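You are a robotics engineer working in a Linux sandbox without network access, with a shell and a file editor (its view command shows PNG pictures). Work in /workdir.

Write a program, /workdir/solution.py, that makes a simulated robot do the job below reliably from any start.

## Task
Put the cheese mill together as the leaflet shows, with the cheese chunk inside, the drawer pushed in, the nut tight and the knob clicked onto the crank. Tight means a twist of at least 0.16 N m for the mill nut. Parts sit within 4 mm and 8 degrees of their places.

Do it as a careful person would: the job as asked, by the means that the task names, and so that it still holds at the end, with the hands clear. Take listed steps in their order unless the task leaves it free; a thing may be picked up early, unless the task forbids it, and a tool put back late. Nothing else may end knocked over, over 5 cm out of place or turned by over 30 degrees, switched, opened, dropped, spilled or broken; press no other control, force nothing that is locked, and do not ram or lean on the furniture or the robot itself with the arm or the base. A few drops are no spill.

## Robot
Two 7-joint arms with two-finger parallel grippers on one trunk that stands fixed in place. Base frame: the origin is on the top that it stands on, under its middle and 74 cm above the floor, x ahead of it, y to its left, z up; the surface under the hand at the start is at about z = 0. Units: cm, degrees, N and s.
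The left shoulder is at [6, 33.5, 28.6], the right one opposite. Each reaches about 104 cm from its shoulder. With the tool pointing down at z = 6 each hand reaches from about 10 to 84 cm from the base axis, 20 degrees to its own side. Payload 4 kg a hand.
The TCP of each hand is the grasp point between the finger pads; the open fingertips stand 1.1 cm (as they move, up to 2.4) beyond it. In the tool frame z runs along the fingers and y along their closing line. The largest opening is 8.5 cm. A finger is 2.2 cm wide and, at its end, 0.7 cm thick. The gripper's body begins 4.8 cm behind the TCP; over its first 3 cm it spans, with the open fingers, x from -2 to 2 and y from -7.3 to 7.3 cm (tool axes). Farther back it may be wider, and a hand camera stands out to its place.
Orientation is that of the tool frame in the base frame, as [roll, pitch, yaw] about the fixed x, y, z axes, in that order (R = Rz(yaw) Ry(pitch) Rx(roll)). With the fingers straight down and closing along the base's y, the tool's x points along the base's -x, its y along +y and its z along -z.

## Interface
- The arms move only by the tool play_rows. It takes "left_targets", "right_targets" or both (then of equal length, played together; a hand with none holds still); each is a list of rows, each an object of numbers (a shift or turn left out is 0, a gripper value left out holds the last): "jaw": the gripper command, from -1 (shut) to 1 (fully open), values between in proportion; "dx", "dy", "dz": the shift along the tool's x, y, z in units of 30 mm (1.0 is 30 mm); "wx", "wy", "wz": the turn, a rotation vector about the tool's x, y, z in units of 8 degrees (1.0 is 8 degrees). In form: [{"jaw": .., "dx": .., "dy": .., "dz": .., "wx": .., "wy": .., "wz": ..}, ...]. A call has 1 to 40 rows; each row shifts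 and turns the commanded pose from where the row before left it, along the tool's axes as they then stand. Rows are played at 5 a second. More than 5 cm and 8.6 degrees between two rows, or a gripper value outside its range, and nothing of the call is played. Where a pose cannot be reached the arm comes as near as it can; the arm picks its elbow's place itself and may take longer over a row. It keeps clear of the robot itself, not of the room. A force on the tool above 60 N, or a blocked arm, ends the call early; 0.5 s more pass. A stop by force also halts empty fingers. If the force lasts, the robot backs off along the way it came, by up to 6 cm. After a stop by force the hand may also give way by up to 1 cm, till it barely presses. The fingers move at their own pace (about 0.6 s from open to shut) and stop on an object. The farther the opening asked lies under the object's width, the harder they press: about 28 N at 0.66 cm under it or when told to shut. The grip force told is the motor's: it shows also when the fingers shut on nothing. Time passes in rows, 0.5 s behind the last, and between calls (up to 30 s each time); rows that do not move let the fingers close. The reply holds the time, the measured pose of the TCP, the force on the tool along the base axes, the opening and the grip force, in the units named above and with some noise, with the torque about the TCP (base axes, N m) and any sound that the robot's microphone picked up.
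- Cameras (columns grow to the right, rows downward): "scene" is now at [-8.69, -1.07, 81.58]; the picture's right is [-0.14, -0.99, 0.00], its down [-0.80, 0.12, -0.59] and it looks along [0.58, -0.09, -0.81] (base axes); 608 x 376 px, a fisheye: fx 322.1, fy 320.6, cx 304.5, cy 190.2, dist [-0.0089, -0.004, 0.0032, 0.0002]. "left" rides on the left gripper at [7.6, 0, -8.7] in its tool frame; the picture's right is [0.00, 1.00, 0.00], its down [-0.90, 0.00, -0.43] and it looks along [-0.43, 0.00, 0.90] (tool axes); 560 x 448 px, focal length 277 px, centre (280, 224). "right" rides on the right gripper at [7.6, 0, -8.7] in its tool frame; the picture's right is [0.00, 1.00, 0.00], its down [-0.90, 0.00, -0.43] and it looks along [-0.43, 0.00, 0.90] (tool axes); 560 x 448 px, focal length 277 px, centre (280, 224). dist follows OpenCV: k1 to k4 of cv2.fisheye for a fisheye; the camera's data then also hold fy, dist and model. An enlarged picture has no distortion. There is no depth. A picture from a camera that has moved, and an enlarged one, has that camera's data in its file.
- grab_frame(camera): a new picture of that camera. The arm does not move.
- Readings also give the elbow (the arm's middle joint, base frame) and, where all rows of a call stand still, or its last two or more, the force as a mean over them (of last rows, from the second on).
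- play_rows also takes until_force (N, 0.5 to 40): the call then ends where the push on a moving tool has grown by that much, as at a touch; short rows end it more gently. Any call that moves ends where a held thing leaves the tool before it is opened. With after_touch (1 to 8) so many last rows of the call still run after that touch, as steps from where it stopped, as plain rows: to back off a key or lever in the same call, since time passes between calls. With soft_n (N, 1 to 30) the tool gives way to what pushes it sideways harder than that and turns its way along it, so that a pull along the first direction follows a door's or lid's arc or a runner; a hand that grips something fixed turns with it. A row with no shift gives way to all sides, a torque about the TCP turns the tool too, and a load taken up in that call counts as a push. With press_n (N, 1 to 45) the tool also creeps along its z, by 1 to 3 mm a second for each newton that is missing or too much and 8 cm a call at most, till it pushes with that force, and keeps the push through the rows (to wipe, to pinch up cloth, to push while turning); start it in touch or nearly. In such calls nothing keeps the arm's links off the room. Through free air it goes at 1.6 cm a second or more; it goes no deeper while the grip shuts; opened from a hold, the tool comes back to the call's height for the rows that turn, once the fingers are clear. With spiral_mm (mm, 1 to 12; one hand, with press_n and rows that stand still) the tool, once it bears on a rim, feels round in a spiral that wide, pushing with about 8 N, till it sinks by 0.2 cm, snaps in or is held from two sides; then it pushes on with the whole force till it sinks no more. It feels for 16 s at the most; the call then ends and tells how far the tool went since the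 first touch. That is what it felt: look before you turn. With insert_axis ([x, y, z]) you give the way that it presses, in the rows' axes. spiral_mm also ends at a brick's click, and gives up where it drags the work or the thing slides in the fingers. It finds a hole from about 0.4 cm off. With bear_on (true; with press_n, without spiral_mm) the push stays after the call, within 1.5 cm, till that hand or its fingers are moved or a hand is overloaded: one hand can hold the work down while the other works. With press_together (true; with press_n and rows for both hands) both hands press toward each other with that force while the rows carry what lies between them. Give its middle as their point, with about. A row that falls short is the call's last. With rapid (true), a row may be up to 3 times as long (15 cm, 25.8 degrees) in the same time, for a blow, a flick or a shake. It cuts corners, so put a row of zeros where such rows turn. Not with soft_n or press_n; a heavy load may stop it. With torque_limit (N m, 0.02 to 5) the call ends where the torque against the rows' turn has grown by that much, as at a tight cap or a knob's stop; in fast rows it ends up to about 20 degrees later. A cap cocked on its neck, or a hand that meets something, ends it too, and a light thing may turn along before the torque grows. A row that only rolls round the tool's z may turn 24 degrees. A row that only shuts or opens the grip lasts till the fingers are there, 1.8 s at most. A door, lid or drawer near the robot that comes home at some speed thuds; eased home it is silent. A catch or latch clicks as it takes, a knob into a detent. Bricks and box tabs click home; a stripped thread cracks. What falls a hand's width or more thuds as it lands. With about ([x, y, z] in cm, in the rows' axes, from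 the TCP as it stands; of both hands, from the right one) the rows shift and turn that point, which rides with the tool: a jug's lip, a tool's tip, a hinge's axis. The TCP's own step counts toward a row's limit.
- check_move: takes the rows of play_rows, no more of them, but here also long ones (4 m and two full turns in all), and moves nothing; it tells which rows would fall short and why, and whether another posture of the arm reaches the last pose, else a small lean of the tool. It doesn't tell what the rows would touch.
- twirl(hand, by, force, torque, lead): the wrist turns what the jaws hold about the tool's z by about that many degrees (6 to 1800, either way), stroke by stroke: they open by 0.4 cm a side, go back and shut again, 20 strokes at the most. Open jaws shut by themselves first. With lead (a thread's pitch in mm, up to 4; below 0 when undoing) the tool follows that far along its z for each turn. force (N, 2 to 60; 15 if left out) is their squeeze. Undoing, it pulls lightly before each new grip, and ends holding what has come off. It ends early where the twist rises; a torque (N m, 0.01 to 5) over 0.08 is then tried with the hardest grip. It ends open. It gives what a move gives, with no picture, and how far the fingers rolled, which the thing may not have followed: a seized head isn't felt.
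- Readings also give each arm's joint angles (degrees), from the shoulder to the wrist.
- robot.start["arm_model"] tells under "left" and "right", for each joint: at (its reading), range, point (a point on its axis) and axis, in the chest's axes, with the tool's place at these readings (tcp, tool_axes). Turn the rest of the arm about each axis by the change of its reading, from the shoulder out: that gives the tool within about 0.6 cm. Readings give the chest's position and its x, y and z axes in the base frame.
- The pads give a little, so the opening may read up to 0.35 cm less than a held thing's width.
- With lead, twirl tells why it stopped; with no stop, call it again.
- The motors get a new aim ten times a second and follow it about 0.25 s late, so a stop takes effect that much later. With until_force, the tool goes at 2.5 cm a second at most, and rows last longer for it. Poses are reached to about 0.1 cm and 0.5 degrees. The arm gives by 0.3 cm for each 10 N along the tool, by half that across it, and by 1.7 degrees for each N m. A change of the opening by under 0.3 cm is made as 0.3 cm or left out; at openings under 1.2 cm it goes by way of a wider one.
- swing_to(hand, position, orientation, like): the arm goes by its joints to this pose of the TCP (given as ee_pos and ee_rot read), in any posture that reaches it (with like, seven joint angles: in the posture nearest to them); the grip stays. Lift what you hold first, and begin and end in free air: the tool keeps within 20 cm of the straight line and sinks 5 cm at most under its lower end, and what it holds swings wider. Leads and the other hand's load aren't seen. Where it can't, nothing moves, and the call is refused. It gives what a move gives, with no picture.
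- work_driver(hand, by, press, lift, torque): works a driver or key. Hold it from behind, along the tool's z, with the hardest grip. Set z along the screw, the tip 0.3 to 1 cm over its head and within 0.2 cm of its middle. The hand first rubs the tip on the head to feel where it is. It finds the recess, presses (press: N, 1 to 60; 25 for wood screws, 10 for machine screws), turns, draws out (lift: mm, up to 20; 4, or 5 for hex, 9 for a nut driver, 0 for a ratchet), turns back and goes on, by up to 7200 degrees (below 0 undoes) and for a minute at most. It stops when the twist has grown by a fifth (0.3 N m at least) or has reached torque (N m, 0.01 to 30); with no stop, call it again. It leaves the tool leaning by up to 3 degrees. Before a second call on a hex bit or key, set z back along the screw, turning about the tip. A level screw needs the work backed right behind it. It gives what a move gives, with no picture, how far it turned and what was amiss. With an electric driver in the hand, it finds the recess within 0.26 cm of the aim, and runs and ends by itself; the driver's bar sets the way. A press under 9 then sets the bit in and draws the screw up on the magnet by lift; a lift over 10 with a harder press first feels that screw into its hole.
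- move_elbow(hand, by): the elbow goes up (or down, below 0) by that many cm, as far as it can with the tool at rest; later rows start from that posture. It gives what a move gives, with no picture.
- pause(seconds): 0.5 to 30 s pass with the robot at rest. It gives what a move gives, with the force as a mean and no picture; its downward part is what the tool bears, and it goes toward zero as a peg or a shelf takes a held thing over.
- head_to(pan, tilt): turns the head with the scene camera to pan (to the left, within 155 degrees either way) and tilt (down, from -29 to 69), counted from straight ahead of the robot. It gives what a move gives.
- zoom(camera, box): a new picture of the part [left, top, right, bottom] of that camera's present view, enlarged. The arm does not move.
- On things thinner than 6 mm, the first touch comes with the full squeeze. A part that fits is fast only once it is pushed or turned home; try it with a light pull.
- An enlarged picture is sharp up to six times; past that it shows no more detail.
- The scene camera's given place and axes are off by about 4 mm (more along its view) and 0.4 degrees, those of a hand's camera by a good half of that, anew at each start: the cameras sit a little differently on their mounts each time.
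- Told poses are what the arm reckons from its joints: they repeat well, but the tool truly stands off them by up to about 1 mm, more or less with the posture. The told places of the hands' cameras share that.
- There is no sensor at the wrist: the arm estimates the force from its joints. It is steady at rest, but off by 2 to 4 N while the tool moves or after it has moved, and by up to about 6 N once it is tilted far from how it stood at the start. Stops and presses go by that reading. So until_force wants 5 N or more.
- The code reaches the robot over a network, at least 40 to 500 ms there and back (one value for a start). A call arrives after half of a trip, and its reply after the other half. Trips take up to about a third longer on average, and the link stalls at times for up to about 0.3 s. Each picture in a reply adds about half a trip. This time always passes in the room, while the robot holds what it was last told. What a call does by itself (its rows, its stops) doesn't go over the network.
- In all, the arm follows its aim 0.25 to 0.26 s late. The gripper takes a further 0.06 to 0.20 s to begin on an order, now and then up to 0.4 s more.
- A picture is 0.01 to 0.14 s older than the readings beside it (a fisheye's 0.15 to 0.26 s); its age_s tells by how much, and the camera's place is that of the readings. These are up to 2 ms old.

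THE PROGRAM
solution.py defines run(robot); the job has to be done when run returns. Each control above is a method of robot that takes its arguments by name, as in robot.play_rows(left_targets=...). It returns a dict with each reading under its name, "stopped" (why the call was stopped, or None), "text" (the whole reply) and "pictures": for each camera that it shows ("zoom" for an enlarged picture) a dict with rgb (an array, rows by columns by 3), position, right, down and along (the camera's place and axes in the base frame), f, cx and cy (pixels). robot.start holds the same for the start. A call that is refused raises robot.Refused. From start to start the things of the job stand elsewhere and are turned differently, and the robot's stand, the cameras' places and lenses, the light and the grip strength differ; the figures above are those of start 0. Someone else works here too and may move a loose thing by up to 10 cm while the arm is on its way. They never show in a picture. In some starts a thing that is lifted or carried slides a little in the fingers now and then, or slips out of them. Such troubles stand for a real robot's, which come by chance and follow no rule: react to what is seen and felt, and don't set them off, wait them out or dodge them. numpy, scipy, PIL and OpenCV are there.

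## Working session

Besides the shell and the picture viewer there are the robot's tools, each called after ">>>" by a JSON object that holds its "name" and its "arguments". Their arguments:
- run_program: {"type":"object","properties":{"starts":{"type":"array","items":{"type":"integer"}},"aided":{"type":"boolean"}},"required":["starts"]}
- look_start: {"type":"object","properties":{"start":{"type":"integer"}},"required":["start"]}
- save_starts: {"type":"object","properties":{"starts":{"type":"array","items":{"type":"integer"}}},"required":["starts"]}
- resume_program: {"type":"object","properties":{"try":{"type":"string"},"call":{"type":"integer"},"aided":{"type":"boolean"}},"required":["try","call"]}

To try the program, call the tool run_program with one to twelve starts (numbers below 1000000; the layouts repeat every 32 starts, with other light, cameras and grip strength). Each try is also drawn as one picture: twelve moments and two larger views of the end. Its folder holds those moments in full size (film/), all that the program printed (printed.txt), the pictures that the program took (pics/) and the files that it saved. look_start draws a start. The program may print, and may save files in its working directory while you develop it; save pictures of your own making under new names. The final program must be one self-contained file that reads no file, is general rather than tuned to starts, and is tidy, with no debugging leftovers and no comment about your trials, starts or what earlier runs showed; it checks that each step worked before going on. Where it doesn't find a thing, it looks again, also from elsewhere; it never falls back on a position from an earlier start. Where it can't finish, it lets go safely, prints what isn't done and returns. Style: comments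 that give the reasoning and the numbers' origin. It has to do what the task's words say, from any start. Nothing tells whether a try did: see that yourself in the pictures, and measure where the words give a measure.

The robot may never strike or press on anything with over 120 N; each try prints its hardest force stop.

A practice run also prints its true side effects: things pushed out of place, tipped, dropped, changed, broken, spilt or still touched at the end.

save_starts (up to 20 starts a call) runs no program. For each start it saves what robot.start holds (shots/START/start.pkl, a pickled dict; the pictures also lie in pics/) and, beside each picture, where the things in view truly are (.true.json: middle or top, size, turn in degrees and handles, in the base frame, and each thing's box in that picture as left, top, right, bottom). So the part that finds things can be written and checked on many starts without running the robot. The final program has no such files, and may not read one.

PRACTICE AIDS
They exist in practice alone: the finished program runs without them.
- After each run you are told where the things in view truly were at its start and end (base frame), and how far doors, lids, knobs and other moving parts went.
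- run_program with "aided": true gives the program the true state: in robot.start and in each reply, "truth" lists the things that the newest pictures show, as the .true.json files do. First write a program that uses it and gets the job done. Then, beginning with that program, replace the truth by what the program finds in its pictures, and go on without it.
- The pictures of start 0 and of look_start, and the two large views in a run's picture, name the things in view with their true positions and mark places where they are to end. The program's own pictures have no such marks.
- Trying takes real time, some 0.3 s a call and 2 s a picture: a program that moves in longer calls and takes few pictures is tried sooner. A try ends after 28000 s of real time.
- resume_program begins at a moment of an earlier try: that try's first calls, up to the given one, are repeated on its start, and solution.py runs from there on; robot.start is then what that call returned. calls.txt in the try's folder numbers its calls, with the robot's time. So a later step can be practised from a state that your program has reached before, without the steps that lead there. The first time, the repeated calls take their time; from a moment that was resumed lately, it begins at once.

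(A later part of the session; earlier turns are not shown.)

```bash
cd /workdir && cat w/src/a_head.py w/src/b_shapes.py w/src/c_view.py
```

```text
"""Put the cheese mill together in the leaflet's order.

The head camera finds the parts, a planner chooses a hand and a grasp that keep the arm off
everything else, and the hand's camera measures the held part and its seat in the same view,
so that the camera's mounting error cancels. Every step is checked by touch and by sight.

Units: cm, degrees, N. A pose is a 4 x 4 matrix. Sizes were measured on enlarged pictures.
"""
import contextlib
import itertools
from dataclasses import dataclass

import cv2
import numpy as np
from scipy.optimize import least_squares
from scipy.spatial.transform import Rotation


class Trouble(Exception):
    """A step did not work; the text says what was seen or felt."""


class Lost(Trouble):
    """A part is no longer where the fingers had it."""


class Barred(Trouble):
    """The robot found a swing too close to itself; nothing moved."""


# ------------------------------------------------------------------------------------ poses

def pose(at=(0, 0, 0), yaw=0.0, pitch=0.0, roll=0.0):
    T = np.eye(4)
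    T[:3, :3] = Rotation.from_euler('xyz', [roll, pitch, yaw], degrees=True).as_matrix()
    T[:3, 3] = at
    return T


def tool(at, heading, tilt=0.0):
    """Hand pose with the camera's side toward `heading`. At tilt 0 the fingers point down;
    a tilt above 0 swings them toward the heading and brings the camera over them."""
    return pose(at, heading, -tilt, 180)


def inv(T):
    return np.linalg.inv(T)


def apply(T, points):
    return np.asarray(points, float) @ T[:3, :3].T + T[:3, 3]


def moved(T, shift):
    T = T.copy()
    T[:3, 3] += shift
    return T


def raised(T, dz):
    return moved(T, [0, 0, dz])


def twisted(T, twist):
    """T shifted and turned along its own axes (three shifts, then a rotation vector in rad)."""
    D = np.eye(4)
    D[:3, :3] = Rotation.from_rotvec(twist[3:]).as_matrix()
    D[:3, 3] = twist[:3]
    return T @ D


def twist_between(A, B):
    D = inv(A) @ B
    return np.r_[D[:3, 3], Rotation.from_matrix(D[:3, :3]).as_rotvec()]


def gap_between(A, B):
    """Distance and angle between two poses."""
    twist = twist_between(A, B)
    return np.linalg.norm(twist[:3]), np.degrees(np.linalg.norm(twist[3:]))


def bearing(vector):
    return np.degrees(np.arctan2(vector[1], vector[0]))


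def lean(T):
    """Angle between a pose's z and the vertical."""
    return np.degrees(np.arccos(np.clip(T[2, 2], -1, 1)))


def wrap(angle, period=360):
    return (angle + period / 2) % period - period / 2


def first(results):
    """The first result that is not None, worked out no further than that."""
    return next(filter(None, results), None)


def unit(v):
    return v / np.maximum(np.linalg.norm(v, axis=-1, keepdims=True), 1e-9)


def ring(radius, corners=48, start=0.0):
    a = np.radians(start + np.arange(corners) * 360 / corners)
    return radius * np.c_[np.cos(a), np.sin(a)]


# ----------------------------------------------------------------------------------- shapes

class Solid:
    """A convex piece: an outline (anticlockwise), scaled and stacked by (scale, z) pairs.

    It keeps its edges as sample points with the normals of the two faces that meet there.
    `holes` are outlines drawn on its end faces. A solid that is not `opaque` hides nothing."""

    def __init__(self, outline, stack, holes=(), at=np.eye(4), opaque=True, glass=False):
        outline = np.asarray(outline, float)
        rings = np.array([np.c_[outline * s, np.full(len(outline), z)] for s, z in stack])
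        self.at, self.opaque, self.round = at, opaque and not glass, len(outline) > 12
        self.low, self.high = rings.min((0, 1)), rings.max((0, 1))
        self.bore = np.abs(holes[0]).max() if holes else -np.inf
        after = np.roll(rings, -1, 1)
        sides = unit(np.cross(after[:-1] - rings[:-1], rings[1:] - rings[:-1]))
        top = np.tile([0, 0, 1.0], (1, len(outline), 1))
        faces = np.concatenate([-top, sides, top])
        edges = [(rings, after, faces[:-1], faces[1:]),
                 (rings[:-1], rings[1:], np.roll(sides, 1, 1), sides)]
        for hole, end in itertools.product(holes, (0, -1)):
            a = np.c_[hole, np.full(len(hole), stack[end][1])]
            edges.append((a, np.roll(a, -1, 0), np.tile(faces[end, 0], (len(a), 1)), np.zeros_like(a)))
        a, b, n1, n2 = (np.vstack([e[k].reshape(-1, 3) for e in edges]) for k in range(4))
        length = np.linalg.norm(b - a, axis=1)
        spacing = np.clip(np.max(self.high - self.low) / 25, 0.1, 0.8)
        count = np.ceil(length / spacing).astype(int)
        i = np.repeat(np.arange(len(a)), count)
        share = np.concatenate([(np.arange(n) + 0.5) / n for n in count])
        R = at[:3, :3]
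        self.points = apply(at, a[i] + share[:, None] * (b - a)[i])
        self.tangents, self.n1, self.n2 = unit(b - a)[i] @ R.T, n1[i] @ R.T, n2[i] @ R.T
        self.lengths = (length / count)[i]
        # Faces that meet at over 50 degrees show an edge; flatter ones only as an outline.
        self.sharp = (self.n1 * self.n2).sum(1) < np.cos(np.radians(50))
        self.always = self.sharp & glass
        self.corners = apply(at, rings.reshape(-1, 3))
        few = slice(None, None, 2 if self.round else 1)
        self.normals = np.vstack([sides[:, few].reshape(-1, 3), faces[[0, -1], 0]]) @ R.T
        on_face = np.vstack([rings[:-1, few].reshape(-1, 3), rings[[0, -1], 0]])
        self.offsets = (self.normals * apply(at, on_face)).sum(1)

    def hides(self, points, eye, skin):
        """Which sight lines from the eye to the points pass more than `skin` deep through it."""
        outside = points @ self.normals.T - self.offsets + skin
        rate = (eye - points) @ self.normals.T
        t = -outside / np.where(np.abs(rate) < 1e-9, 1e-9, rate)
        return np.where(rate < 0, t, 0).max(1).clip(0) < np.where(rate < 0, 1, t).min(1).clip(None, 1)

    def distance(self, points):
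        """Distance from its bounding tube or box, below 0 inside."""
        p = (points - self.at[:3, 3]) @ self.at[:3, :3]
        d = np.abs(p - (self.low + self.high) / 2) - (self.high - self.low) / 2
        if self.round:
            r = np.hypot(p[..., 0], p[..., 1])
            d = np.stack([np.maximum(r - self.high[0], self.bore - r), d[..., 2]], -1)
        return np.linalg.norm(d.clip(0), axis=-1) + d.max(-1).clip(None, 0)


def turned(*profile, **options):
    return Solid(ring(1), profile, **options)


def oblong(x0, x1, y0, y1):
    return np.array([[x0, y0], [x1, y0], [x1, y1], [x0, y1]])


def bevelled(x, y, bevel):
    quarter = np.array([[x, y - bevel], [x - bevel, y]])
    return np.vstack([quarter, quarter[::-1] * [-1, 1], -quarter, quarter[::-1] * [1, -1]])


def block(x0, x1, y0, y1, z0, z1, **options):
    return Solid(oblong(x0, x1, y0, y1), [(1, z0), (1, z1)], **options)


class Shape:
    """A rigid thing made of convex solids."""

    def __init__(self, *solids):
        self.solids = solids
        for name in ('points', 'tangents', 'n1', 'n2', 'lengths', 'sharp', 'always', 'corners'):
            setattr(self, name, np.concatenate([getattr(s, name) for s in solids]))
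        self.middle = (self.corners.min(0) + self.corners.max(0)) / 2
        self.radius = np.linalg.norm(self.corners - self.middle, axis=1).max()

    def hides(self, T, points, eye, skin=0.03):
        points, eye = apply(inv(T), points), apply(inv(T), eye)
        hidden = np.zeros(len(points), bool)
        for solid in self.solids:
            if solid.opaque:
                hidden |= solid.hides(points, eye, skin)
        return hidden

    def edges(self, T, eye, others=()):
        """Indices of the edge samples that can be seen from the eye, past the other things."""
        sight = unit(apply(inv(T), eye) - self.points)
        front1, front2 = (sight * self.n1).sum(1) > 0, (sight * self.n2).sum(1) > 0
        i = np.flatnonzero((front1 != front2) | (self.sharp & front1) | self.always)
        i = i[~self.hides(T, apply(T, self.points[i]), eye)]
        for shape, U in others:
            i = i[~shape.hides(U, apply(T, self.points[i]), eye, skin=0.0)]
        return i

    def distance(self, T, points):
        local = (points - T[:3, 3]) @ T[:3, :3]
        return np.min([s.distance(local) for s in self.solids], 0)


# The mill's frame: the origin on the table under the spindle, x out of the drawer's slot.
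APRON, DECK, SPINDLE_TOP = 1.0, 5.8, 17.35
MILL = Shape(
    block(-5.98, 9.38, -6.9, 6.9, 0, APRON),
    block(-4.68, 4.68, -4.68, 4.68, APRON, DECK),
    turned((4.39, DECK), (4.39, 6.8), holes=[ring(3.95)], opaque=False),
    turned((0.39, 5.5), (0.39, SPINDLE_TOP - 0.15), (0.3, SPINDLE_TOP)))

# The leaflet's frame: the origin under the middle of its lower edge, x the way it faces.
LEAFLET = Shape(block(-0.2, 0, -21, 21, 0, 30.5, at=pose(pitch=-30.2)), block(-19.3, 0, -21, 21, 0, 0.2))

# The head's post with its foot and bracket, and an arm's foot, in the base frame.
POST = Shape(turned((4.9, 0), (4.9, 8.5)), block(-7, 6.9, -2.7, 2.7, 8.5, 10.5),
             turned((1.8, 0), (1.8, 52), at=pose((-0.4, 0, 10), pitch=-14.3)))
ARM_FOOT = Shape(turned((5, 0), (5, 35)))
HEAD = Shape(turned((9, 60), (9, 92), at=pose((-11, 0, 0))))

CHEESE_OUTLINE = [(-0.92, -0.9), (0, -2.05), (0.5, -1.42), (0.8, -0.73), (0.92, 0),
                  (0.8, 0.73), (0.5, 1.42), (0, 2.05), (-0.92, 0.9)]

# Each part's frame: the origin in the middle of its underside as it sits in the mill, z up;
# x toward the drawer's knob, the cheese's rind, a flat of the hexagon, the crank's pin.
PIN_AT, PIN_TOP, CRANK_ARM_TOP = 7.15, 1.9, 0.6
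SHAPES = {
    'drawer': Shape(Solid(bevelled(3.93, 2.88, 0.2), [(0.96, 0), (1, 0.14), (1, 3.22), (0.96, 3.36)]),
                    block(-3.66, 3.66, -2.61, 2.61, 3.06, 3.36, opaque=False),      # the rim's inner edge
                    turned((0.49, 3.9), (0.49, 4.7), at=pose((0, 0, 1.72), pitch=90)),
                    turned((0.49, 4.7), (0.87, 5), (0.87, 5.82), (0.72, 5.97), at=pose((0, 0, 1.72), pitch=90))),
    'disc': Shape(turned((3.7, 0), (3.7, 0.15), holes=[ring(0.45)]),
                  turned((0.8, 0.15), (0.8, 1.6), holes=[ring(0.45)])),
    'cheese': Shape(Solid(CHEESE_OUTLINE, [(1, 0), (1, 3.4)])),
    'barrel': Shape(turned((3.7, 0), (3.7, 7), holes=[ring(3.3)], glass=True)),
    'plate': Shape(turned((3.15, 0), (3.15, 0.4), holes=[ring(0.45)]),
                   Solid(ring(0.866, 6, 30), [(1, 0.4), (1, 6.6)], holes=[ring(0.45)])),
    'lid': Shape(turned((3.2, 0), (3.2, 0.6)), turned((3.76, 0.6), (3.76, 1.2)),
                 turned((2.39, 1.2), (2.39, 2.6), holes=[ring(0.95)])),
    'crank': Shape(turned((1.44, 0), (1.44, 1.03), holes=[ring(0.9, 6, 30)]),
                   Solid([(1.25, -0.65), (7.45, -0.65), (7.85, -0.4), (8, 0), (7.85, 0.4), (7.45, 0.65),
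                          (1.25, 0.65)], [(1, 0), (1, CRANK_ARM_TOP)]),
                   turned((0.27, CRANK_ARM_TOP), (0.27, PIN_TOP - 0.08), (0.21, PIN_TOP),
                          at=pose((PIN_AT, 0, 0)))),
    'nut': Shape(turned((1.31, 0), (1.31, 1.4), holes=[ring(0.43)])),
    'knob': Shape(turned((0.81, 0), (0.89, 0.1), (0.89, 1.36), holes=[ring(0.38)]),
                  turned((0.89, 1.36), (1.13, 1.66), (1.24, 1.8), (1.24, 2.62), (1.11, 2.9), (0.61, 3.1))),
}
ORDER = list(SHAPES)

# Where the parts sit in the mill's frame: each height is the sum of the parts under it. The
# leaflet draws the cheese and the crank to the right of the drawer.
SEATS = {
    'drawer': pose((0.55, 0, APRON)), 'disc': pose((0, 0, DECK)), 'cheese': pose((0, 2, 5.95), 90),
    'barrel': pose((0, 0, 5.95)), 'plate': pose((0, 0, 9.35), 90), 'lid': pose((0, 0, 12.35)),
    'crank': pose((0, 0, 14.95), 90), 'nut': pose((0, 0, 16.1)),
    'knob': pose((0, PIN_AT, 14.95 + CRANK_ARM_TOP)),
}
# The turn about its z after which a part looks the same; 0 for a round one.
PERIOD = {'drawer': 360, 'cheese': 360, 'crank': 360, 'plate': 60}
REVERSIBLE = ('cheese', 'barrel', 'nut')    # the same either end up


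def spun_like(name, T, reference):
    """T turned about its own z toward the reference, as far as that leaves the part the same."""
    off = bearing((inv(T) @ reference)[:, 0])
    return T @ pose(yaw=off - wrap(off, PERIOD[name]) if name in PERIOD else off)


def middle_of(name, T):
    return apply(T, SHAPES[name].middle)


def lowest(name, T):
    return apply(T, SHAPES[name].corners)[:, 2].min()


def resting(name, pitch=0.0, roll=0.0, spin=0.0):
    """The part's pose on the table, so spun about its own z and tipped, with its middle over the origin."""
    T = pose(pitch=pitch, roll=roll) @ pose(yaw=spin)
    x, y, _ = middle_of(name, T)
    return moved(T, [-x, -y, -lowest(name, T)])


# The ways in which a part can lie after a fall, upright first. The odd angles are those at which
# two of its edges touch the table.
RESTS = {name: [resting(name, *angles) for angles in [(), *fallen]] for name, fallen in {
    'drawer': [(0, 90), (0, -90), (180,), (-90,)], 'disc': [(153.4,), (180,)], 'cheese': [(90,), (-90,)],
    'barrel': [(90,)], 'plate': [(111.2, 0, 30)], 'lid': [(180,), (90,)],
    'crank': [(186,), (6, 90), (6, -90)], 'nut': [(90,)], 'knob': [(93,), (75,), (180,)]}.items()}


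def period_of(name, T):
    """The turn about the vertical after which a part that lies at T looks the same."""
    return PERIOD.get(name, 0) if not 15 < lean(T) < 165 else 360


def rests_like(name, T):
    """The part's rests, the one that is tipped most like T first."""
    return sorted(RESTS[name], key=lambda R: -R[2, :3] @ T[2, :3])


def settled(name, T, rest=None):
    """The part's pose when it has fallen from T into a rest. Left to itself it takes the nearest
    one, or rights itself from up to 70 degrees."""
    if rest is None:
        rest = RESTS[name][0] if lean(T) < 70 else rests_like(name, T)[0]
    turn = T[:3, :3] @ rest[:3, :3].T
    return pose((*middle_of(name, T)[:2], 0), bearing([turn[0, 0] + turn[1, 1], turn[1, 0] - turn[0, 1]])) @ rest


# ------------------------------------------------------------------------ pictures and fits

class View:
    """A picture without distortion, with its camera's pose."""

    def __init__(self, picture, correction=np.eye(4), blockers=()):
        self.rgb = np.asarray(picture['rgb'])[..., :3]
        axes = np.array([picture[k] for k in ('right', 'down', 'along')], float)
        self.axes = axes @ correction[:3, :3].T
        self.eye = apply(correction, picture['position'])
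        self.f, self.centre = picture['f'], np.array([picture['cx'], picture['cy']]) - 0.5
        self.size = np.array(self.rgb.shape[1::-1])
        self.blockers = list(blockers)
        self._slopes = {}

    def project(self, points):
        q = (np.asarray(points, float) - self.eye) @ self.axes.T
        return self.centre + self.f * q[..., :2] / np.maximum(q[..., 2:], 0.1)

    def rays(self, pixels):
        uv = (np.asarray(pixels, float) - self.centre) / self.f
        return np.concatenate([uv, np.ones_like(uv[..., :1])], -1) @ self.axes

    def on_level(self, pixels, z):
        d = self.rays(pixels)
        return self.eye + d * (z - self.eye[2]) / np.minimum(d[..., 2:], -1e-3)

    def scale(self, point):
        """Pixels per cm at a point."""
        return self.f / max((point - self.eye) @ self.axes[2], 1.0)

    def inside(self, pixels, border=3):
        return ((pixels > border) & (pixels < self.size - 1 - border)).all(-1)

    def slopes(self, blur):
        """Gradient pictures along u and v, in grey levels of step height.

        The channels are brightness and two colour differences. The latter count double,
        because shadows and plank joints, which are not the parts' edges, lack them."""
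        blur = 2 ** (round(2 * np.log2(max(blur, 1))) / 2)
        if blur not in self._slopes:
            mix = np.array([[0.33, 0.33, 0.33], [1, -1, 0], [0.4, 0.4, -0.8]], np.float32)
            smooth = cv2.GaussianBlur(self.rgb.astype(np.float32) @ mix.T, (0, 0), blur)
            self._slopes[blur] = [g * np.float32(2.5 * blur) for g in np.gradient(smooth, axis=(1, 0))]
        return self._slopes[blur]

    def edge_strength(self, pixels, normals, blur):
        """How much more the colour changes across than along the expected edges (rows x samples)."""
        u, v = (np.ascontiguousarray(pixels[..., k], np.float32) for k in (0, 1))
        gu, gv = (cv2.remap(g, u, v, cv2.INTER_CUBIC) for g in self.slopes(blur))
        nu, nv = normals[..., :1], normals[..., 1:]
        return np.linalg.norm(gu * nu + gv * nv, axis=-1) - np.linalg.norm(gv * nu - gu * nv, axis=-1)

    def normals(self, points, tangents):
        t = self.project(points + 0.01 * tangents) - self.project(points)
        return unit(t)[..., ::-1] * [-1, 1], np.linalg.norm(t, axis=-1) * 100

    def silhouette(self, shape, T, corner=(0, 0), size=None):
        """Mask of the pixels that the shape covers, in a window of the picture."""
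        mask = np.zeros(tuple(self.size[::-1] if size is None else size[::-1]), np.uint8)
        for solid in shape.solids:
            points = apply(T, solid.corners)
            points = points[(points - self.eye) @ self.axes[2] > 1]
            if len(points) > 2:
                uv = np.round(16 * (self.project(points) - corner)).astype(np.int32)
                cv2.fillConvexPoly(mask, cv2.convexHull(uv), 1, shift=4)
        return mask


@dataclass
class Fit:
    pose: np.ndarray
    support: float      # share of the outline that has a picture's edge on it
    seen: float         # share of the outline that nothing hides
    length: float       # of the outline that is seen, in pixels
    info: np.ndarray    # inverse covariance of the pose's twist, from the picture alone


def likeliest(fits):
    """An outline speaks for its pose as far as it lies on edges more often than by chance (a quarter)."""
    return max(fits, key=lambda f: (f.support - 0.25) * f.length, default=None)


def seen_edges(view, shape, T, others):
    i = shape.edges(T, view.eye, view.blockers + list(others))
    return i[view.inside(view.project(apply(T, shape.points[i])))]


def search(view, shape, T, reach, turns=(0,), others=(), keep=3, frame=None):
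    """The shifts (within `reach`) and turns of T that put most of its outline on edges. They lie
    in the x-y plane of `frame`, which is level through the shape's middle if left out."""
    middle = apply(T, shape.middle)
    frame = pose(middle) if frame is None else frame
    scale = view.scale(middle)
    step = max(reach / 8, 1.2 / scale)
    grid = np.arange(-np.ceil(reach / step), np.ceil(reach / step) + 1) * step
    shifts = np.array([(x, y, 0) for x in grid for y in grid]) @ frame[:3, :3].T
    found = []
    for turn in turns:
        U = frame @ pose(yaw=turn) @ inv(frame) @ T
        i = seen_edges(view, shape, U, others)
        if len(i) < 10:
            continue
        i = i[::1 + len(i) // 250]
        points = apply(U, shape.points[i])
        normals, stretch = view.normals(points, shape.tangents[i] @ U[:3, :3].T)
        strength = view.edge_strength(view.project(points + shifts[:, None]), normals, 0.6 * step * scale)
        weight = stretch * shape.lengths[i]
        score = (strength / (np.abs(strength) + 8)) @ weight / weight.sum()
        table = score.reshape(len(grid), -1).astype(np.float32)
        peaks = np.flatnonzero(table >= cv2.dilate(table, np.ones((3, 3))))
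        found += [(score[k], moved(U, shifts[k])) for k in peaks[np.argsort(-score[peaks])[:keep]]]
    return [U for _, U in sorted(found, key=lambda f: -f[0])[:keep]] or [T]


def looseness(T, level=1.0, height=0.05, tip=0.1, turn=10.0, axes=np.eye(3)):
    """Prior for a fit: how far (one sigma) T may shift and turn about the given axes."""
    R = np.kron(np.eye(2), axes.T @ T[:3, :3])
    sigma = np.r_[np.broadcast_to(level, 2), height, np.radians(np.r_[np.broadcast_to(tip, 2), turn])]
    return R.T @ np.diag(sigma ** -2.0) @ R


def refine(views, shape, T, prior, reach, others=(), anchor=None):
    """Slide the shape's edges onto the pictures' edges, looking `reach` cm to each side at first."""
    anchor = T if anchor is None else anchor
    info, support, seen = np.zeros((6, 6)), 0.0, 0.0
    for narrowing in (1, 0.6, 0.35, 0.2, 0.1):
        rows, matched, shown, whole = [], 0.0, 1e-9, 1e-9
        for view in views:
            i = seen_edges(view, shape, T, others)
            if len(i) < 10:
                continue
            points = apply(T, shape.points[i])
            scale = view.scale(points.mean(0))
            span = max(reach * narrowing * scale, 2.5)
            uv = view.project(points)
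            normals, stretch = view.normals(points, shape.tangents[i] @ T[:3, :3].T)
            steps = np.linspace(-span, span, 21)
            strength = view.edge_strength(uv[:, None] + steps[:, None] * normals[:, None],
                                          normals[:, None], span / 4)
            peak = (strength[:, 1:-1] >= strength[:, :-2]) & (strength[:, 1:-1] >= strength[:, 2:])
            merit = np.sqrt(strength[:, 1:-1].clip(0)) * peak * np.exp(-(steps[1:-1] / span) ** 2)
            k = merit.argmax(1) + 1
            a, b, c = (strength[np.arange(len(k)), k + d] for d in (-1, 0, 1))
            offset = steps[k] + (span / 20 * (a - c) / np.minimum(a - 2 * b + c, -1e-6)).clip(-1, 1)
            # Grain makes edges of about 3 grey levels; real ones count in full from about 10.
            trust = np.clip((b - 2) / 8, 0, 1) * (merit.max(1) > 0)
            pixels = stretch * shape.lengths[i]
            rows.append((view, i, uv + offset[:, None] * normals, normals,
                         trust * np.minimum(pixels / 6, 1), max(span / 4, 0.7)))
            near = np.abs(offset) < max(1.2, 0.03 * scale)
            matched += pixels @ (near * np.clip((b - 2) / 3, 0, 1) * (merit.max(1) > 0))
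            shown += pixels.sum()
            whole += pixels.sum() * len(shape.edges(T, view.eye)) / len(i)
        support, seen = matched / shown, shown / whole
        for _ in range(3):
            info, pull = np.zeros((6, 6)), np.zeros(6)
            for view, i, target, normals, weight, tolerance in rows:
                points = apply(T, shape.points[i])
                uv = view.project(points)
                miss = ((target - uv) * normals).sum(1)
                depth = (points - view.eye) @ view.axes[2]
                slope = (view.f * normals @ view.axes[:2]
                         - ((uv - view.centre) * normals).sum(1)[:, None] * view.axes[2]) / depth[:, None]
                slope = slope @ T[:3, :3]
                J = np.c_[slope, np.cross(shape.points[i], slope)]
                # The errors of neighbouring samples go together, so ten count as one.
                w = weight / (tolerance ** 2 + miss ** 2) / 10
                info += J.T @ (J * w[:, None])
                pull += J.T @ (w * miss)
            T = twisted(T, np.linalg.solve(info + prior, pull + prior @ twist_between(T, anchor)))
    return Fit(T, support, seen, shown, info)


def locate(views, shape, T, reach, turns=(0,), others=(), **loose):
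    """The best fit of a shape that lies within `reach` of T."""
    starts = search(views[0], shape, T, reach, turns, others)
    fits = [refine(views, shape, U, looseness(U, **loose), min(reach / 2, 0.3), others) for U in starts]
    best = likeliest(fits)
    if best.support < 0.8:
        # Where two edges run close together, a fit can come to rest between them.
        starts = [moved(best.pose, (x, y, 0)) for x, y in ring(0.15, 6)]
        fits += [refine(views, shape, U, looseness(U, **loose), 0.15, others) for U in starts]
    return likeliest(fits)
```

```bash
cd /workdir && cat w/src/d_find.py w/src/e_arm.py
```

```text
# ---------------------------------------------------------------------- finding the things

# Colours as ranges of log(red / green), log(blue / green) and log(green), each less the
# table's value in the same picture, which takes out the light and the camera's colour cast.
STEEL = ((0.08, 0.27), (0.07, 0.35), (-0.6, 2))
BLACK = ((0.05, 0.27), (0.06, 0.35), (-3, -0.45))
BROWN = ((0.22, 0.62), (-0.25, 0.2), (-3, -0.2))
BRASS = ((0.1, 0.55), (-1.5, -0.3), (-1.2, 2))
PALE = ((0.1, 0.45), (-0.5, 0.05), (-0.8, 2))
RED = ((0.6, 3), (-0.4, 0.5), (-3, 2))
PINK = ((0.35, 3), (0.05, 0.5), (-0.6, 2))
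GLASS = ((-0.08, 0.09), (0.06, 0.2), (-1, 1))
WOOD = ((0.2, 0.65), (-0.6, -0.05), (-1.2, 1))
PAPER = ((0.06, 0.27), (0.08, 0.27), (0.1, 2))
COLOURS = {'drawer': [BROWN, BRASS], 'disc': [STEEL], 'cheese': [PALE], 'barrel': [GLASS],
           'plate': [BLACK], 'lid': [RED, PINK], 'crank': [STEEL], 'nut': [BRASS, PALE],
           'knob': [BROWN], 'mill': [WOOD, STEEL], 'leaflet': [PAPER]}


def log_colours(rgb):
    L = np.log(cv2.GaussianBlur(rgb.astype(np.float32), (0, 0), 0.7) + 6)
    return np.stack([L[..., 0] - L[..., 1], L[..., 2] - L[..., 1], L[..., 1]], -1)


def table_mask(colours):
    """The table is the only large green surface; a colour cast trades red for blue, so the
    sum of the two ratios tells green under any light."""
    smooth = cv2.blur(colours, (5, 5))
    green = (smooth[..., 0] + smooth[..., 1] < -0.2) & (smooth[..., 0] < 0.0) & (smooth[..., 2] > 3.8)
    return cv2.morphologyEx(green.astype(np.uint8), cv2.MORPH_OPEN, np.ones((7, 7))) > 0


class Table:
    """The table's top as a rectangle."""

    def __init__(self, views):
        points = []
        for view in views:
            mask = table_mask(log_colours(view.rgb))
            _, labels, stats, _ = cv2.connectedComponentsWithStats(mask.astype(np.uint8))
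            large = np.flatnonzero(stats[1:, cv2.CC_STAT_AREA] > 0.01 * mask.size) + 1
            v, u = np.nonzero(np.isin(labels, large))
            points.append(view.on_level(np.c_[u, v][::7], 0)[:, :2])
        points = np.vstack(points).astype(np.float32)
        if len(points) < 500:
            raise Trouble('the table is not in view')
        (x, y), size, angle = cv2.minAreaRect(points)
        self.pose, self.half = pose((x, y, 0), angle), np.array(size) / 2

    def margin(self, point):
        """How far inside the edge a point lies."""
        return (self.half - np.abs(apply(inv(self.pose), point)[..., :2])).min(-1)

    def wall_behind(self, leaflet):
        """The wall runs along the table's edge at the leaflet's back."""
        sides = [self.pose @ pose(yaw=90 * k) @ pose((self.half[k % 2], 0, 0)) for k in range(4)]
        return Shape(block(0, 20, -150, 150, -5, 150)), min(sides, key=lambda T: T[:3, 0] @ leaflet[:3, 0])


class Finder:
    """Looks for things in a wide picture: by colour, then by outline, then by edges."""

    def __init__(self, view, table, known=()):
        self.view, self.table, self.known = view, table, list(known)
        self.colours = log_colours(view.rgb)
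        green = table_mask(self.colours)
        if green.mean() > 0.01:
            self.colours -= np.median(self.colours[green], 0)
        self.green = green.astype(np.float32)
        covered = np.zeros(green.shape, np.uint8)
        for shape, T in view.blockers + self.known:
            covered |= view.silhouette(shape, T)
        self.free = 1 - covered.astype(np.float32)

    def likeness(self, name, pixels):
        colours = self.colours
        if name == 'barrel':
            # The glass shifts the table's colour less than shade does: compare with what is near.
            near = cv2.GaussianBlur(colours * self.green[..., None], (0, 0), pixels)
            near /= cv2.GaussianBlur(self.green, (0, 0), pixels)[..., None] + 1e-3
            colours = cv2.blur(colours - near, (3, 3))
        ranges = np.array(COLOURS[name], np.float32)[:, None, None]
        outside = np.maximum(ranges[..., 0] - colours, colours - ranges[..., 1]) / [0.05, 0.05, 0.2]
        return (1 - outside.max(-1).clip(0, 1)).max(0).astype(np.float32) * self.free

    def seeds(self, like, pixels, count):
        """The places where the colour stands out most from its surroundings, at the thing's size."""
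        response = cv2.GaussianBlur(like, (0, 0), pixels / 2.5) - cv2.GaussianBlur(like, (0, 0), pixels)
        size = 2 * int(pixels / 2) + 3
        v, u = np.nonzero((response >= cv2.dilate(response, np.ones((size, size)))) & (response > 0.02))
        uv = np.c_[u, v][np.argsort(-response[v, u])]
        return uv[self.table.margin(self.view.on_level(uv, 0)) > -pixels / 6][:count]

    def match(self, like, shape, T, slack):
        """Shift T, by up to `slack`, to where the colour fills its silhouette and stops at its rim."""
        middle = apply(T, shape.middle)
        centre, scale = self.view.project(middle), self.view.scale(middle)
        edge = int(slack * scale)
        side = int(2.8 * shape.radius * scale + 12) + 2 * edge
        corner = np.round(centre - side / 2).astype(int)
        if side > 3 * self.view.size.max():
            return -1.0, T
        shrink = min(1.0, 70 / (side - 2 * edge))
        M = np.array([[shrink, 0, -corner[0] * shrink], [0, shrink, -corner[1] * shrink]])
        size = (int(side * shrink),) * 2
        colour, free = (cv2.warpAffine(a, M, size) for a in (like, self.free))
        inner = self.view.silhouette(shape, T, corner + edge, (side - 2 * edge,) * 2)
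        inner = cv2.resize(inner, None, fx=shrink, fy=shrink, interpolation=cv2.INTER_NEAREST)
        rim = cv2.dilate(inner, np.ones((9, 9))) - cv2.dilate(inner, np.ones((3, 3)))
        if not rim.any():
            return -1.0, T

        def mean(mask):
            total, shown = (cv2.matchTemplate(a, mask.astype(np.float32), cv2.TM_CCORR)
                            for a in (colour, free))
            return total / np.maximum(shown, 0.7 * mask.sum())

        _, score, _, at = cv2.minMaxLoc(mean(inner) - 0.7 * mean(rim))
        spot = self.view.on_level(centre + np.array(at) / shrink - edge, middle[2])
        return score, moved(T, spot - middle)

    def find(self, name, shape, rests, count=6):
        """Likely places of a thing as (score, pose), the best first. 1 is a perfect score."""
        view = self.view
        pixels = shape.radius * view.scale(view.on_level(view.size / 2, 0))
        like = self.likeness(name, pixels)
        found, slack = [], 0.6 * shape.radius
        for seed, (rest, period) in itertools.product(self.seeds(like, pixels, count), rests):
            middle = apply(rest, shape.middle)
            at = view.on_level(seed, middle[2]) - [0, 0, middle[2]]
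            tries = [self.match(like, shape, pose(at, yaw) @ moved(rest, -middle * [1, 1, 0]), slack)
                     for yaw in np.arange(0, max(period, 1), 12)]
            tries.sort(key=lambda t: -t[0])
            other_way = [t for t in tries if gap_between(t[1], tries[0][1])[1] > 120]
            for _, T in tries[:1] + other_way[:1]:
                score, T = self.match(like, shape, T, slack)
                if score < (0.15 if name == 'barrel' else 0.3):
                    continue
                turns = (-6, 0, 6) if period else (0,)
                T = search(view, shape, T, max(0.15 * shape.radius, 0.4), turns, self.known, keep=1)[0]
                fit = refine([view], shape, T, looseness(T), max(0.3, shape.radius / 20), self.known)
                if fit.seen > 0.35 and self.table.margin(apply(fit.pose, shape.middle)) > 0:
                    weight = 0.15 if name == 'barrel' else 0.5
                    found.append((score ** weight * fit.support, fit.pose))
        return sorted(found, key=lambda f: -f[0])


def attitudes(name):
    """A part's rests at every 15 degrees of turn, and all else that it can lean in, 20 degrees apart."""
    rests = [pose(yaw=yaw) @ R for R in RESTS[name] for yaw in range(0, max(period_of(name, R), 1), 15)]
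    return rests + [pose(yaw=yaw) @ resting(name, pitch, 0, spin)
                    for pitch in range(15, 90 if name in REVERSIBLE else 180, 20)
                    for yaw in np.linspace(0, 360, int(18 * np.sin(np.radians(pitch)) + 2), endpoint=False)
                    for spin in range(0, PERIOD.get(name, 1), 20)]


def crossing(eyes, points):
    """The point nearest to the sight lines from the eyes through the points, and how far they miss it."""
    across_lines = np.array([np.eye(3) - np.outer(d, d) for d in unit(np.subtract(points, eyes))])
    point = np.linalg.lstsq(np.vstack(across_lines), np.hstack([A @ e for A, e in zip(across_lines, eyes)]),
                            rcond=None)[0]
    return point, max(np.linalg.norm(A @ (point - e)) for A, e in zip(across_lines, eyes))


def fit_fallen(views, name, near, table, others):
    """Fit a part that lies within 3 cm of a point, at rest or leaning on something, in two close
    views. Its silhouettes pick out the likely attitudes, and its edges decide between them."""
    shape, finders, likes, starts, fits = SHAPES[name], [Finder(view, table, others) for view in views], [], [], []
    for finder in finders:
        # Close up, glare bleaches a part, so all that is neither table nor a known thing counts, too.
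        likes.append(np.maximum(finder.likeness(name, shape.radius * finder.view.scale(near)),
                                0.7 * finder.free * (1 - finder.green)))
    for R in attitudes(name):
        T = moved(R, near * [1, 1, 0])
        scores, shifted = zip(*(finder.match(like, shape, T, 3) for finder, like in zip(finders, likes)))
        point, miss = crossing([view.eye for view in views], [middle_of(name, U) for U in shifted])
        T = moved(T, point - middle_of(name, T))
        starts.append((np.mean(scores) - 0.2 * miss - 0.1 * abs(lowest(name, T)), T))
    for _, T in sorted(starts, key=lambda s: -s[0])[:30]:
        loose = looseness(T, height=1, tip=15, turn=15)
        fit = refine(views, shape, refine(views, shape, T, loose, 0.8, others).pose, loose, 0.3, others)
        rest = settled(name, fit.pose, rests_like(name, fit.pose)[0])
        at_rest = refine(views, shape, rest, looseness(rest, tip=1), 0.3, others)
        fit = at_rest if at_rest.support > fit.support - 0.05 else fit
        # It can be neither inside the table or another thing, nor in the air.
        gap = min(other.distance(U, apply(fit.pose, shape.points)).min() for other, U in others)
        if lowest(name, fit.pose) > -0.4 and gap > -0.8 and min(lowest(name, fit.pose), gap) < 0.5 and fit.seen > 0.4:
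            fits.append(fit)
    return likeliest(fits)


# ---------------------------------------------------------------------- the arm's geometry

WIDEST = 8.5
# Folded up and back, an arm is above 65 cm, out of the head's view and of the other arm's way.
# Its elbow is turned a little inward, as a wall may stand right beside the shoulder.
PARKED = np.array([-4, -25, -11, 75, 0, 75, 0.0])


def tip_at(opening):
    """How far the fingertips stand beyond the TCP; they swing forward as they shut."""
    return np.interp(opening, [0, 1.6, 4.2, 7.4, WIDEST], [2.4, 2.35, 2.1, 1.4, 1.05])


def hand_balls(opening):
    """Balls (x, y, z, radius) in the tool frame that cover gripper, camera and wrist."""
    y, z = opening / 2, tip_at(opening)
    pad = [(x, y + 0.4, z - 0.42, 0.42) for x in (-0.72, 0, 0.72)]
    pad += [(x, y + 0.7, z - back, 0.7) for x in (-0.45, 0.45) for back in (1.2, 2.2, 3.2)]
    links = [ball for x in (-1.1, 1.1) for ball in ((x, y + 0.9, z - 4.4, 0.9), (x, y / 2 + 1.1, z - 6.5, 1))]
    links += [(0, y + 2, z - 5, 1.5), (0, y / 2 + 3.6, z - 7.3, 1.5), (0, 5.5, -8, 1.7)]
    half = np.array(pad + links + [(0, 1.8, -6.9, 2), (0, 2.3, -9, 2.4), (5.2, 2.3, -15, 2.9)])
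    body = [(0, 0, -6.7, 2), (0, 0, -11.5, 4.2), (0, 0, -15.5, 4.9), (0, 0, -20, 5.2), (0, 0, -25, 5.4),
            (0, 0, -31, 6.3)]
    fittings = [(7.8, 0, -9.9, 2.1), (5.2, 0, -11.3, 1.1), (-4.2, 0, -9.4, 2), (-4.2, 0, -11, 2)]
    return np.vstack([half, half * [1, -1, 1, 1], body, fittings])


def load_balls(name, in_hand):
    """Balls in the tool frame along the edges of a held part."""
    points = SHAPES[name].points
    points = apply(in_hand, points[::1 + len(points) // 50])
    return np.c_[points, np.full(len(points), 0.3)]


def placed(balls, poses):
    """The balls at each of an array of poses."""
    centres = balls[:, :3] @ np.swapaxes(poses[..., :3, :3], -1, -2) + poses[..., None, :3, 3]
    return np.concatenate([centres, np.broadcast_to(balls[:, 3:], centres[..., :1].shape)], -1)


def finger_shape(opening):
    """What the gripper hides from its own camera, in the tool frame."""
    y, z = opening / 2, tip_at(opening)
    finger = [block(-1.18, 1.18, y - 0.08, y + 1.4, z - 3.8, z + 0.08), block(-2, 2, y, y + 3.2, -8, z - 3.6)]
    other = [block(*np.c_[s.low, s.high].ravel(), at=pose(yaw=180)) for s in finger]
    return Shape(*finger, *other, block(-1.9, 1.9, -5, 5, -9, -4.8))


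def rod(a, b, radius):
    """A cylinder from a to b as a shape with its pose."""
    length, along = np.linalg.norm(b - a), unit(b - a)
    return (Shape(turned((radius, -0.7 * radius), (radius, length + 0.7 * radius))),
            pose(a, bearing(along), np.degrees(np.arccos(along[2]))))


class Arm:
    """Kinematics from the robot's own arm model, for many postures at once."""

    def __init__(self, model, chest):
        self.zero, self.range = np.array(model['at']), np.array(model['range'])
        self.points = apply(chest, model['point'])
        self.axes = unit(np.array(model['axis'])) @ chest[:3, :3].T
        self.skews = np.array([np.cross(np.eye(3), a) for a in self.axes])
        self.tool = np.eye(4)
        self.tool[:3] = np.c_[np.transpose(model['tool_axes']), model['tcp']]
        self.tool = chest @ self.tool

    def forward(self, q):
        """Tool poses, and each joint's point and axis."""
        R, t = np.tile(np.eye(3), (len(q), 1, 1)), np.zeros((len(q), 3))
        points, axes = [], []
        for angle, point, axis, K in zip(np.radians(q - self.zero).T, self.points, self.axes, self.skews):
            points.append(R @ point + t)
            axes.append(R @ axis)
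            angle = angle[:, None, None]
            R = R @ (np.eye(3) + np.sin(angle) * K + (1 - np.cos(angle)) * (K @ K))
            t = points[-1] - R @ point
        T = np.tile(np.eye(4), (len(q), 1, 1))
        T[:, :3, :3], T[:, :3, 3] = R, t
        return T @ self.tool, np.stack(points, 1), np.stack(axes, 1)

    def pose_at(self, q):
        return self.forward(q[None])[0][0]

    def approach(self, q, targets, rounds):
        """Least joint motion toward the targets, which is also how the robot follows rows.
        Gives the postures and their misses; a radian counts as 30 cm, the hand's length."""
        for _ in range(rounds):
            T, points, axes = self.forward(q)
            sine = np.cross(T[:, :3, :3], targets[:, :3, :3], axis=1).sum(2) / 2
            cosine = ((T[:, :3, :3] * targets[:, :3, :3]).sum((1, 2)) - 1) / 2
            turn = unit(sine) * np.arctan2(np.linalg.norm(sine, axis=1), cosine)[:, None]
            miss = np.c_[targets[:, :3, 3] - T[:, :3, 3], 30 * turn][..., None]
            J = np.concatenate([np.cross(axes, T[:, None, :3, 3] - points), 30 * axes], 2)
            step = np.degrees(J @ np.linalg.solve(np.swapaxes(J, 1, 2) @ J + np.eye(6), miss))[..., 0]
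            q = q + step * np.minimum(1, 35 / np.abs(step).max(1, keepdims=True).clip(1e-9))
        return q, np.linalg.norm(miss, axis=(1, 2))

    def postures(self, targets):
        """Postures that reach the targets, with several elbow swivels and both bends of the
        wrist. Gives each one's target number and joint angles."""
        out = targets[:, :3, 3] - 31 * targets[:, :3, 2] - self.points[1]
        near = np.flatnonzero(np.linalg.norm(out, axis=1) < 73)     # upper arm 42, forearm 31.5
        index, swivel = np.repeat(near, 5), np.tile([-70, -35, 0, 35, 70], len(near))
        q = np.tile([0, 30, 0, 85, 0, 60, 0.0], (len(index), 1))
        q[:, 0] = bearing(out[index].T) * self.axes[0, 2] + swivel / 2
        q[:, 2] = swivel
        q, _ = self.approach(q, targets[index], 16)
        index, q = np.tile(index, 2), np.vstack([q, q * [1, 1, 1, 1, 1, -1, 1] + [0, 0, 0, 0, 180, 0, 180]])
        q, miss = self.approach(q, targets[index], 4)
        q = wrap(q)
        good = (miss < 0.1) & (self.slack(q).min(1) > 0) & (q[:, 1] > -60)
        return index[good], q[good]

    def slack(self, q):
        """Degrees left to each joint's nearer limit."""
        return np.minimum(q - self.range[:, 0], self.range[:, 1] - q)

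    def strain(self, q):
        """A cost for postures near a limit, with a straight wrist or elbow (where rows turn the
        joints fast), or far swivelled."""
        tight = np.c_[self.slack(q) / 25, np.abs(q[:, 5]) / 25, q[:, 3] / 35]
        return ((1 - tight).clip(0) ** 2).sum(1) * 2 + np.abs(q[:, [2, 4, 6]]) @ [0.003, 0.003, 0.001]

    def spine(self, q):
        """Tool poses, and points along hand (4), forearm (5) and upper arm (6) from the TCP back."""
        T, points, _ = self.forward(q)
        ends = [T[:, :3, 3] - 4 * T[:, :3, 2], points[:, 5], points[:, 3], points[:, 1]]
        parts = [np.linspace(a, b, n, endpoint=False, axis=1) for a, b, n in zip(ends, ends[1:], (4, 5, 6))]
        return T, np.concatenate(parts, 1)

    def links(self, q):
        """The arm above its foot as shapes with poses."""
        T, points, _ = self.forward(q[None])
        ends = [*points[0, [1, 3, 5]], T[0, :3, 3] - 4 * T[0, :3, 2]]
        return [rod(a, b, radius) for a, b, radius in zip(ends, ends[1:], (5.2, 5.2, 8))]
```

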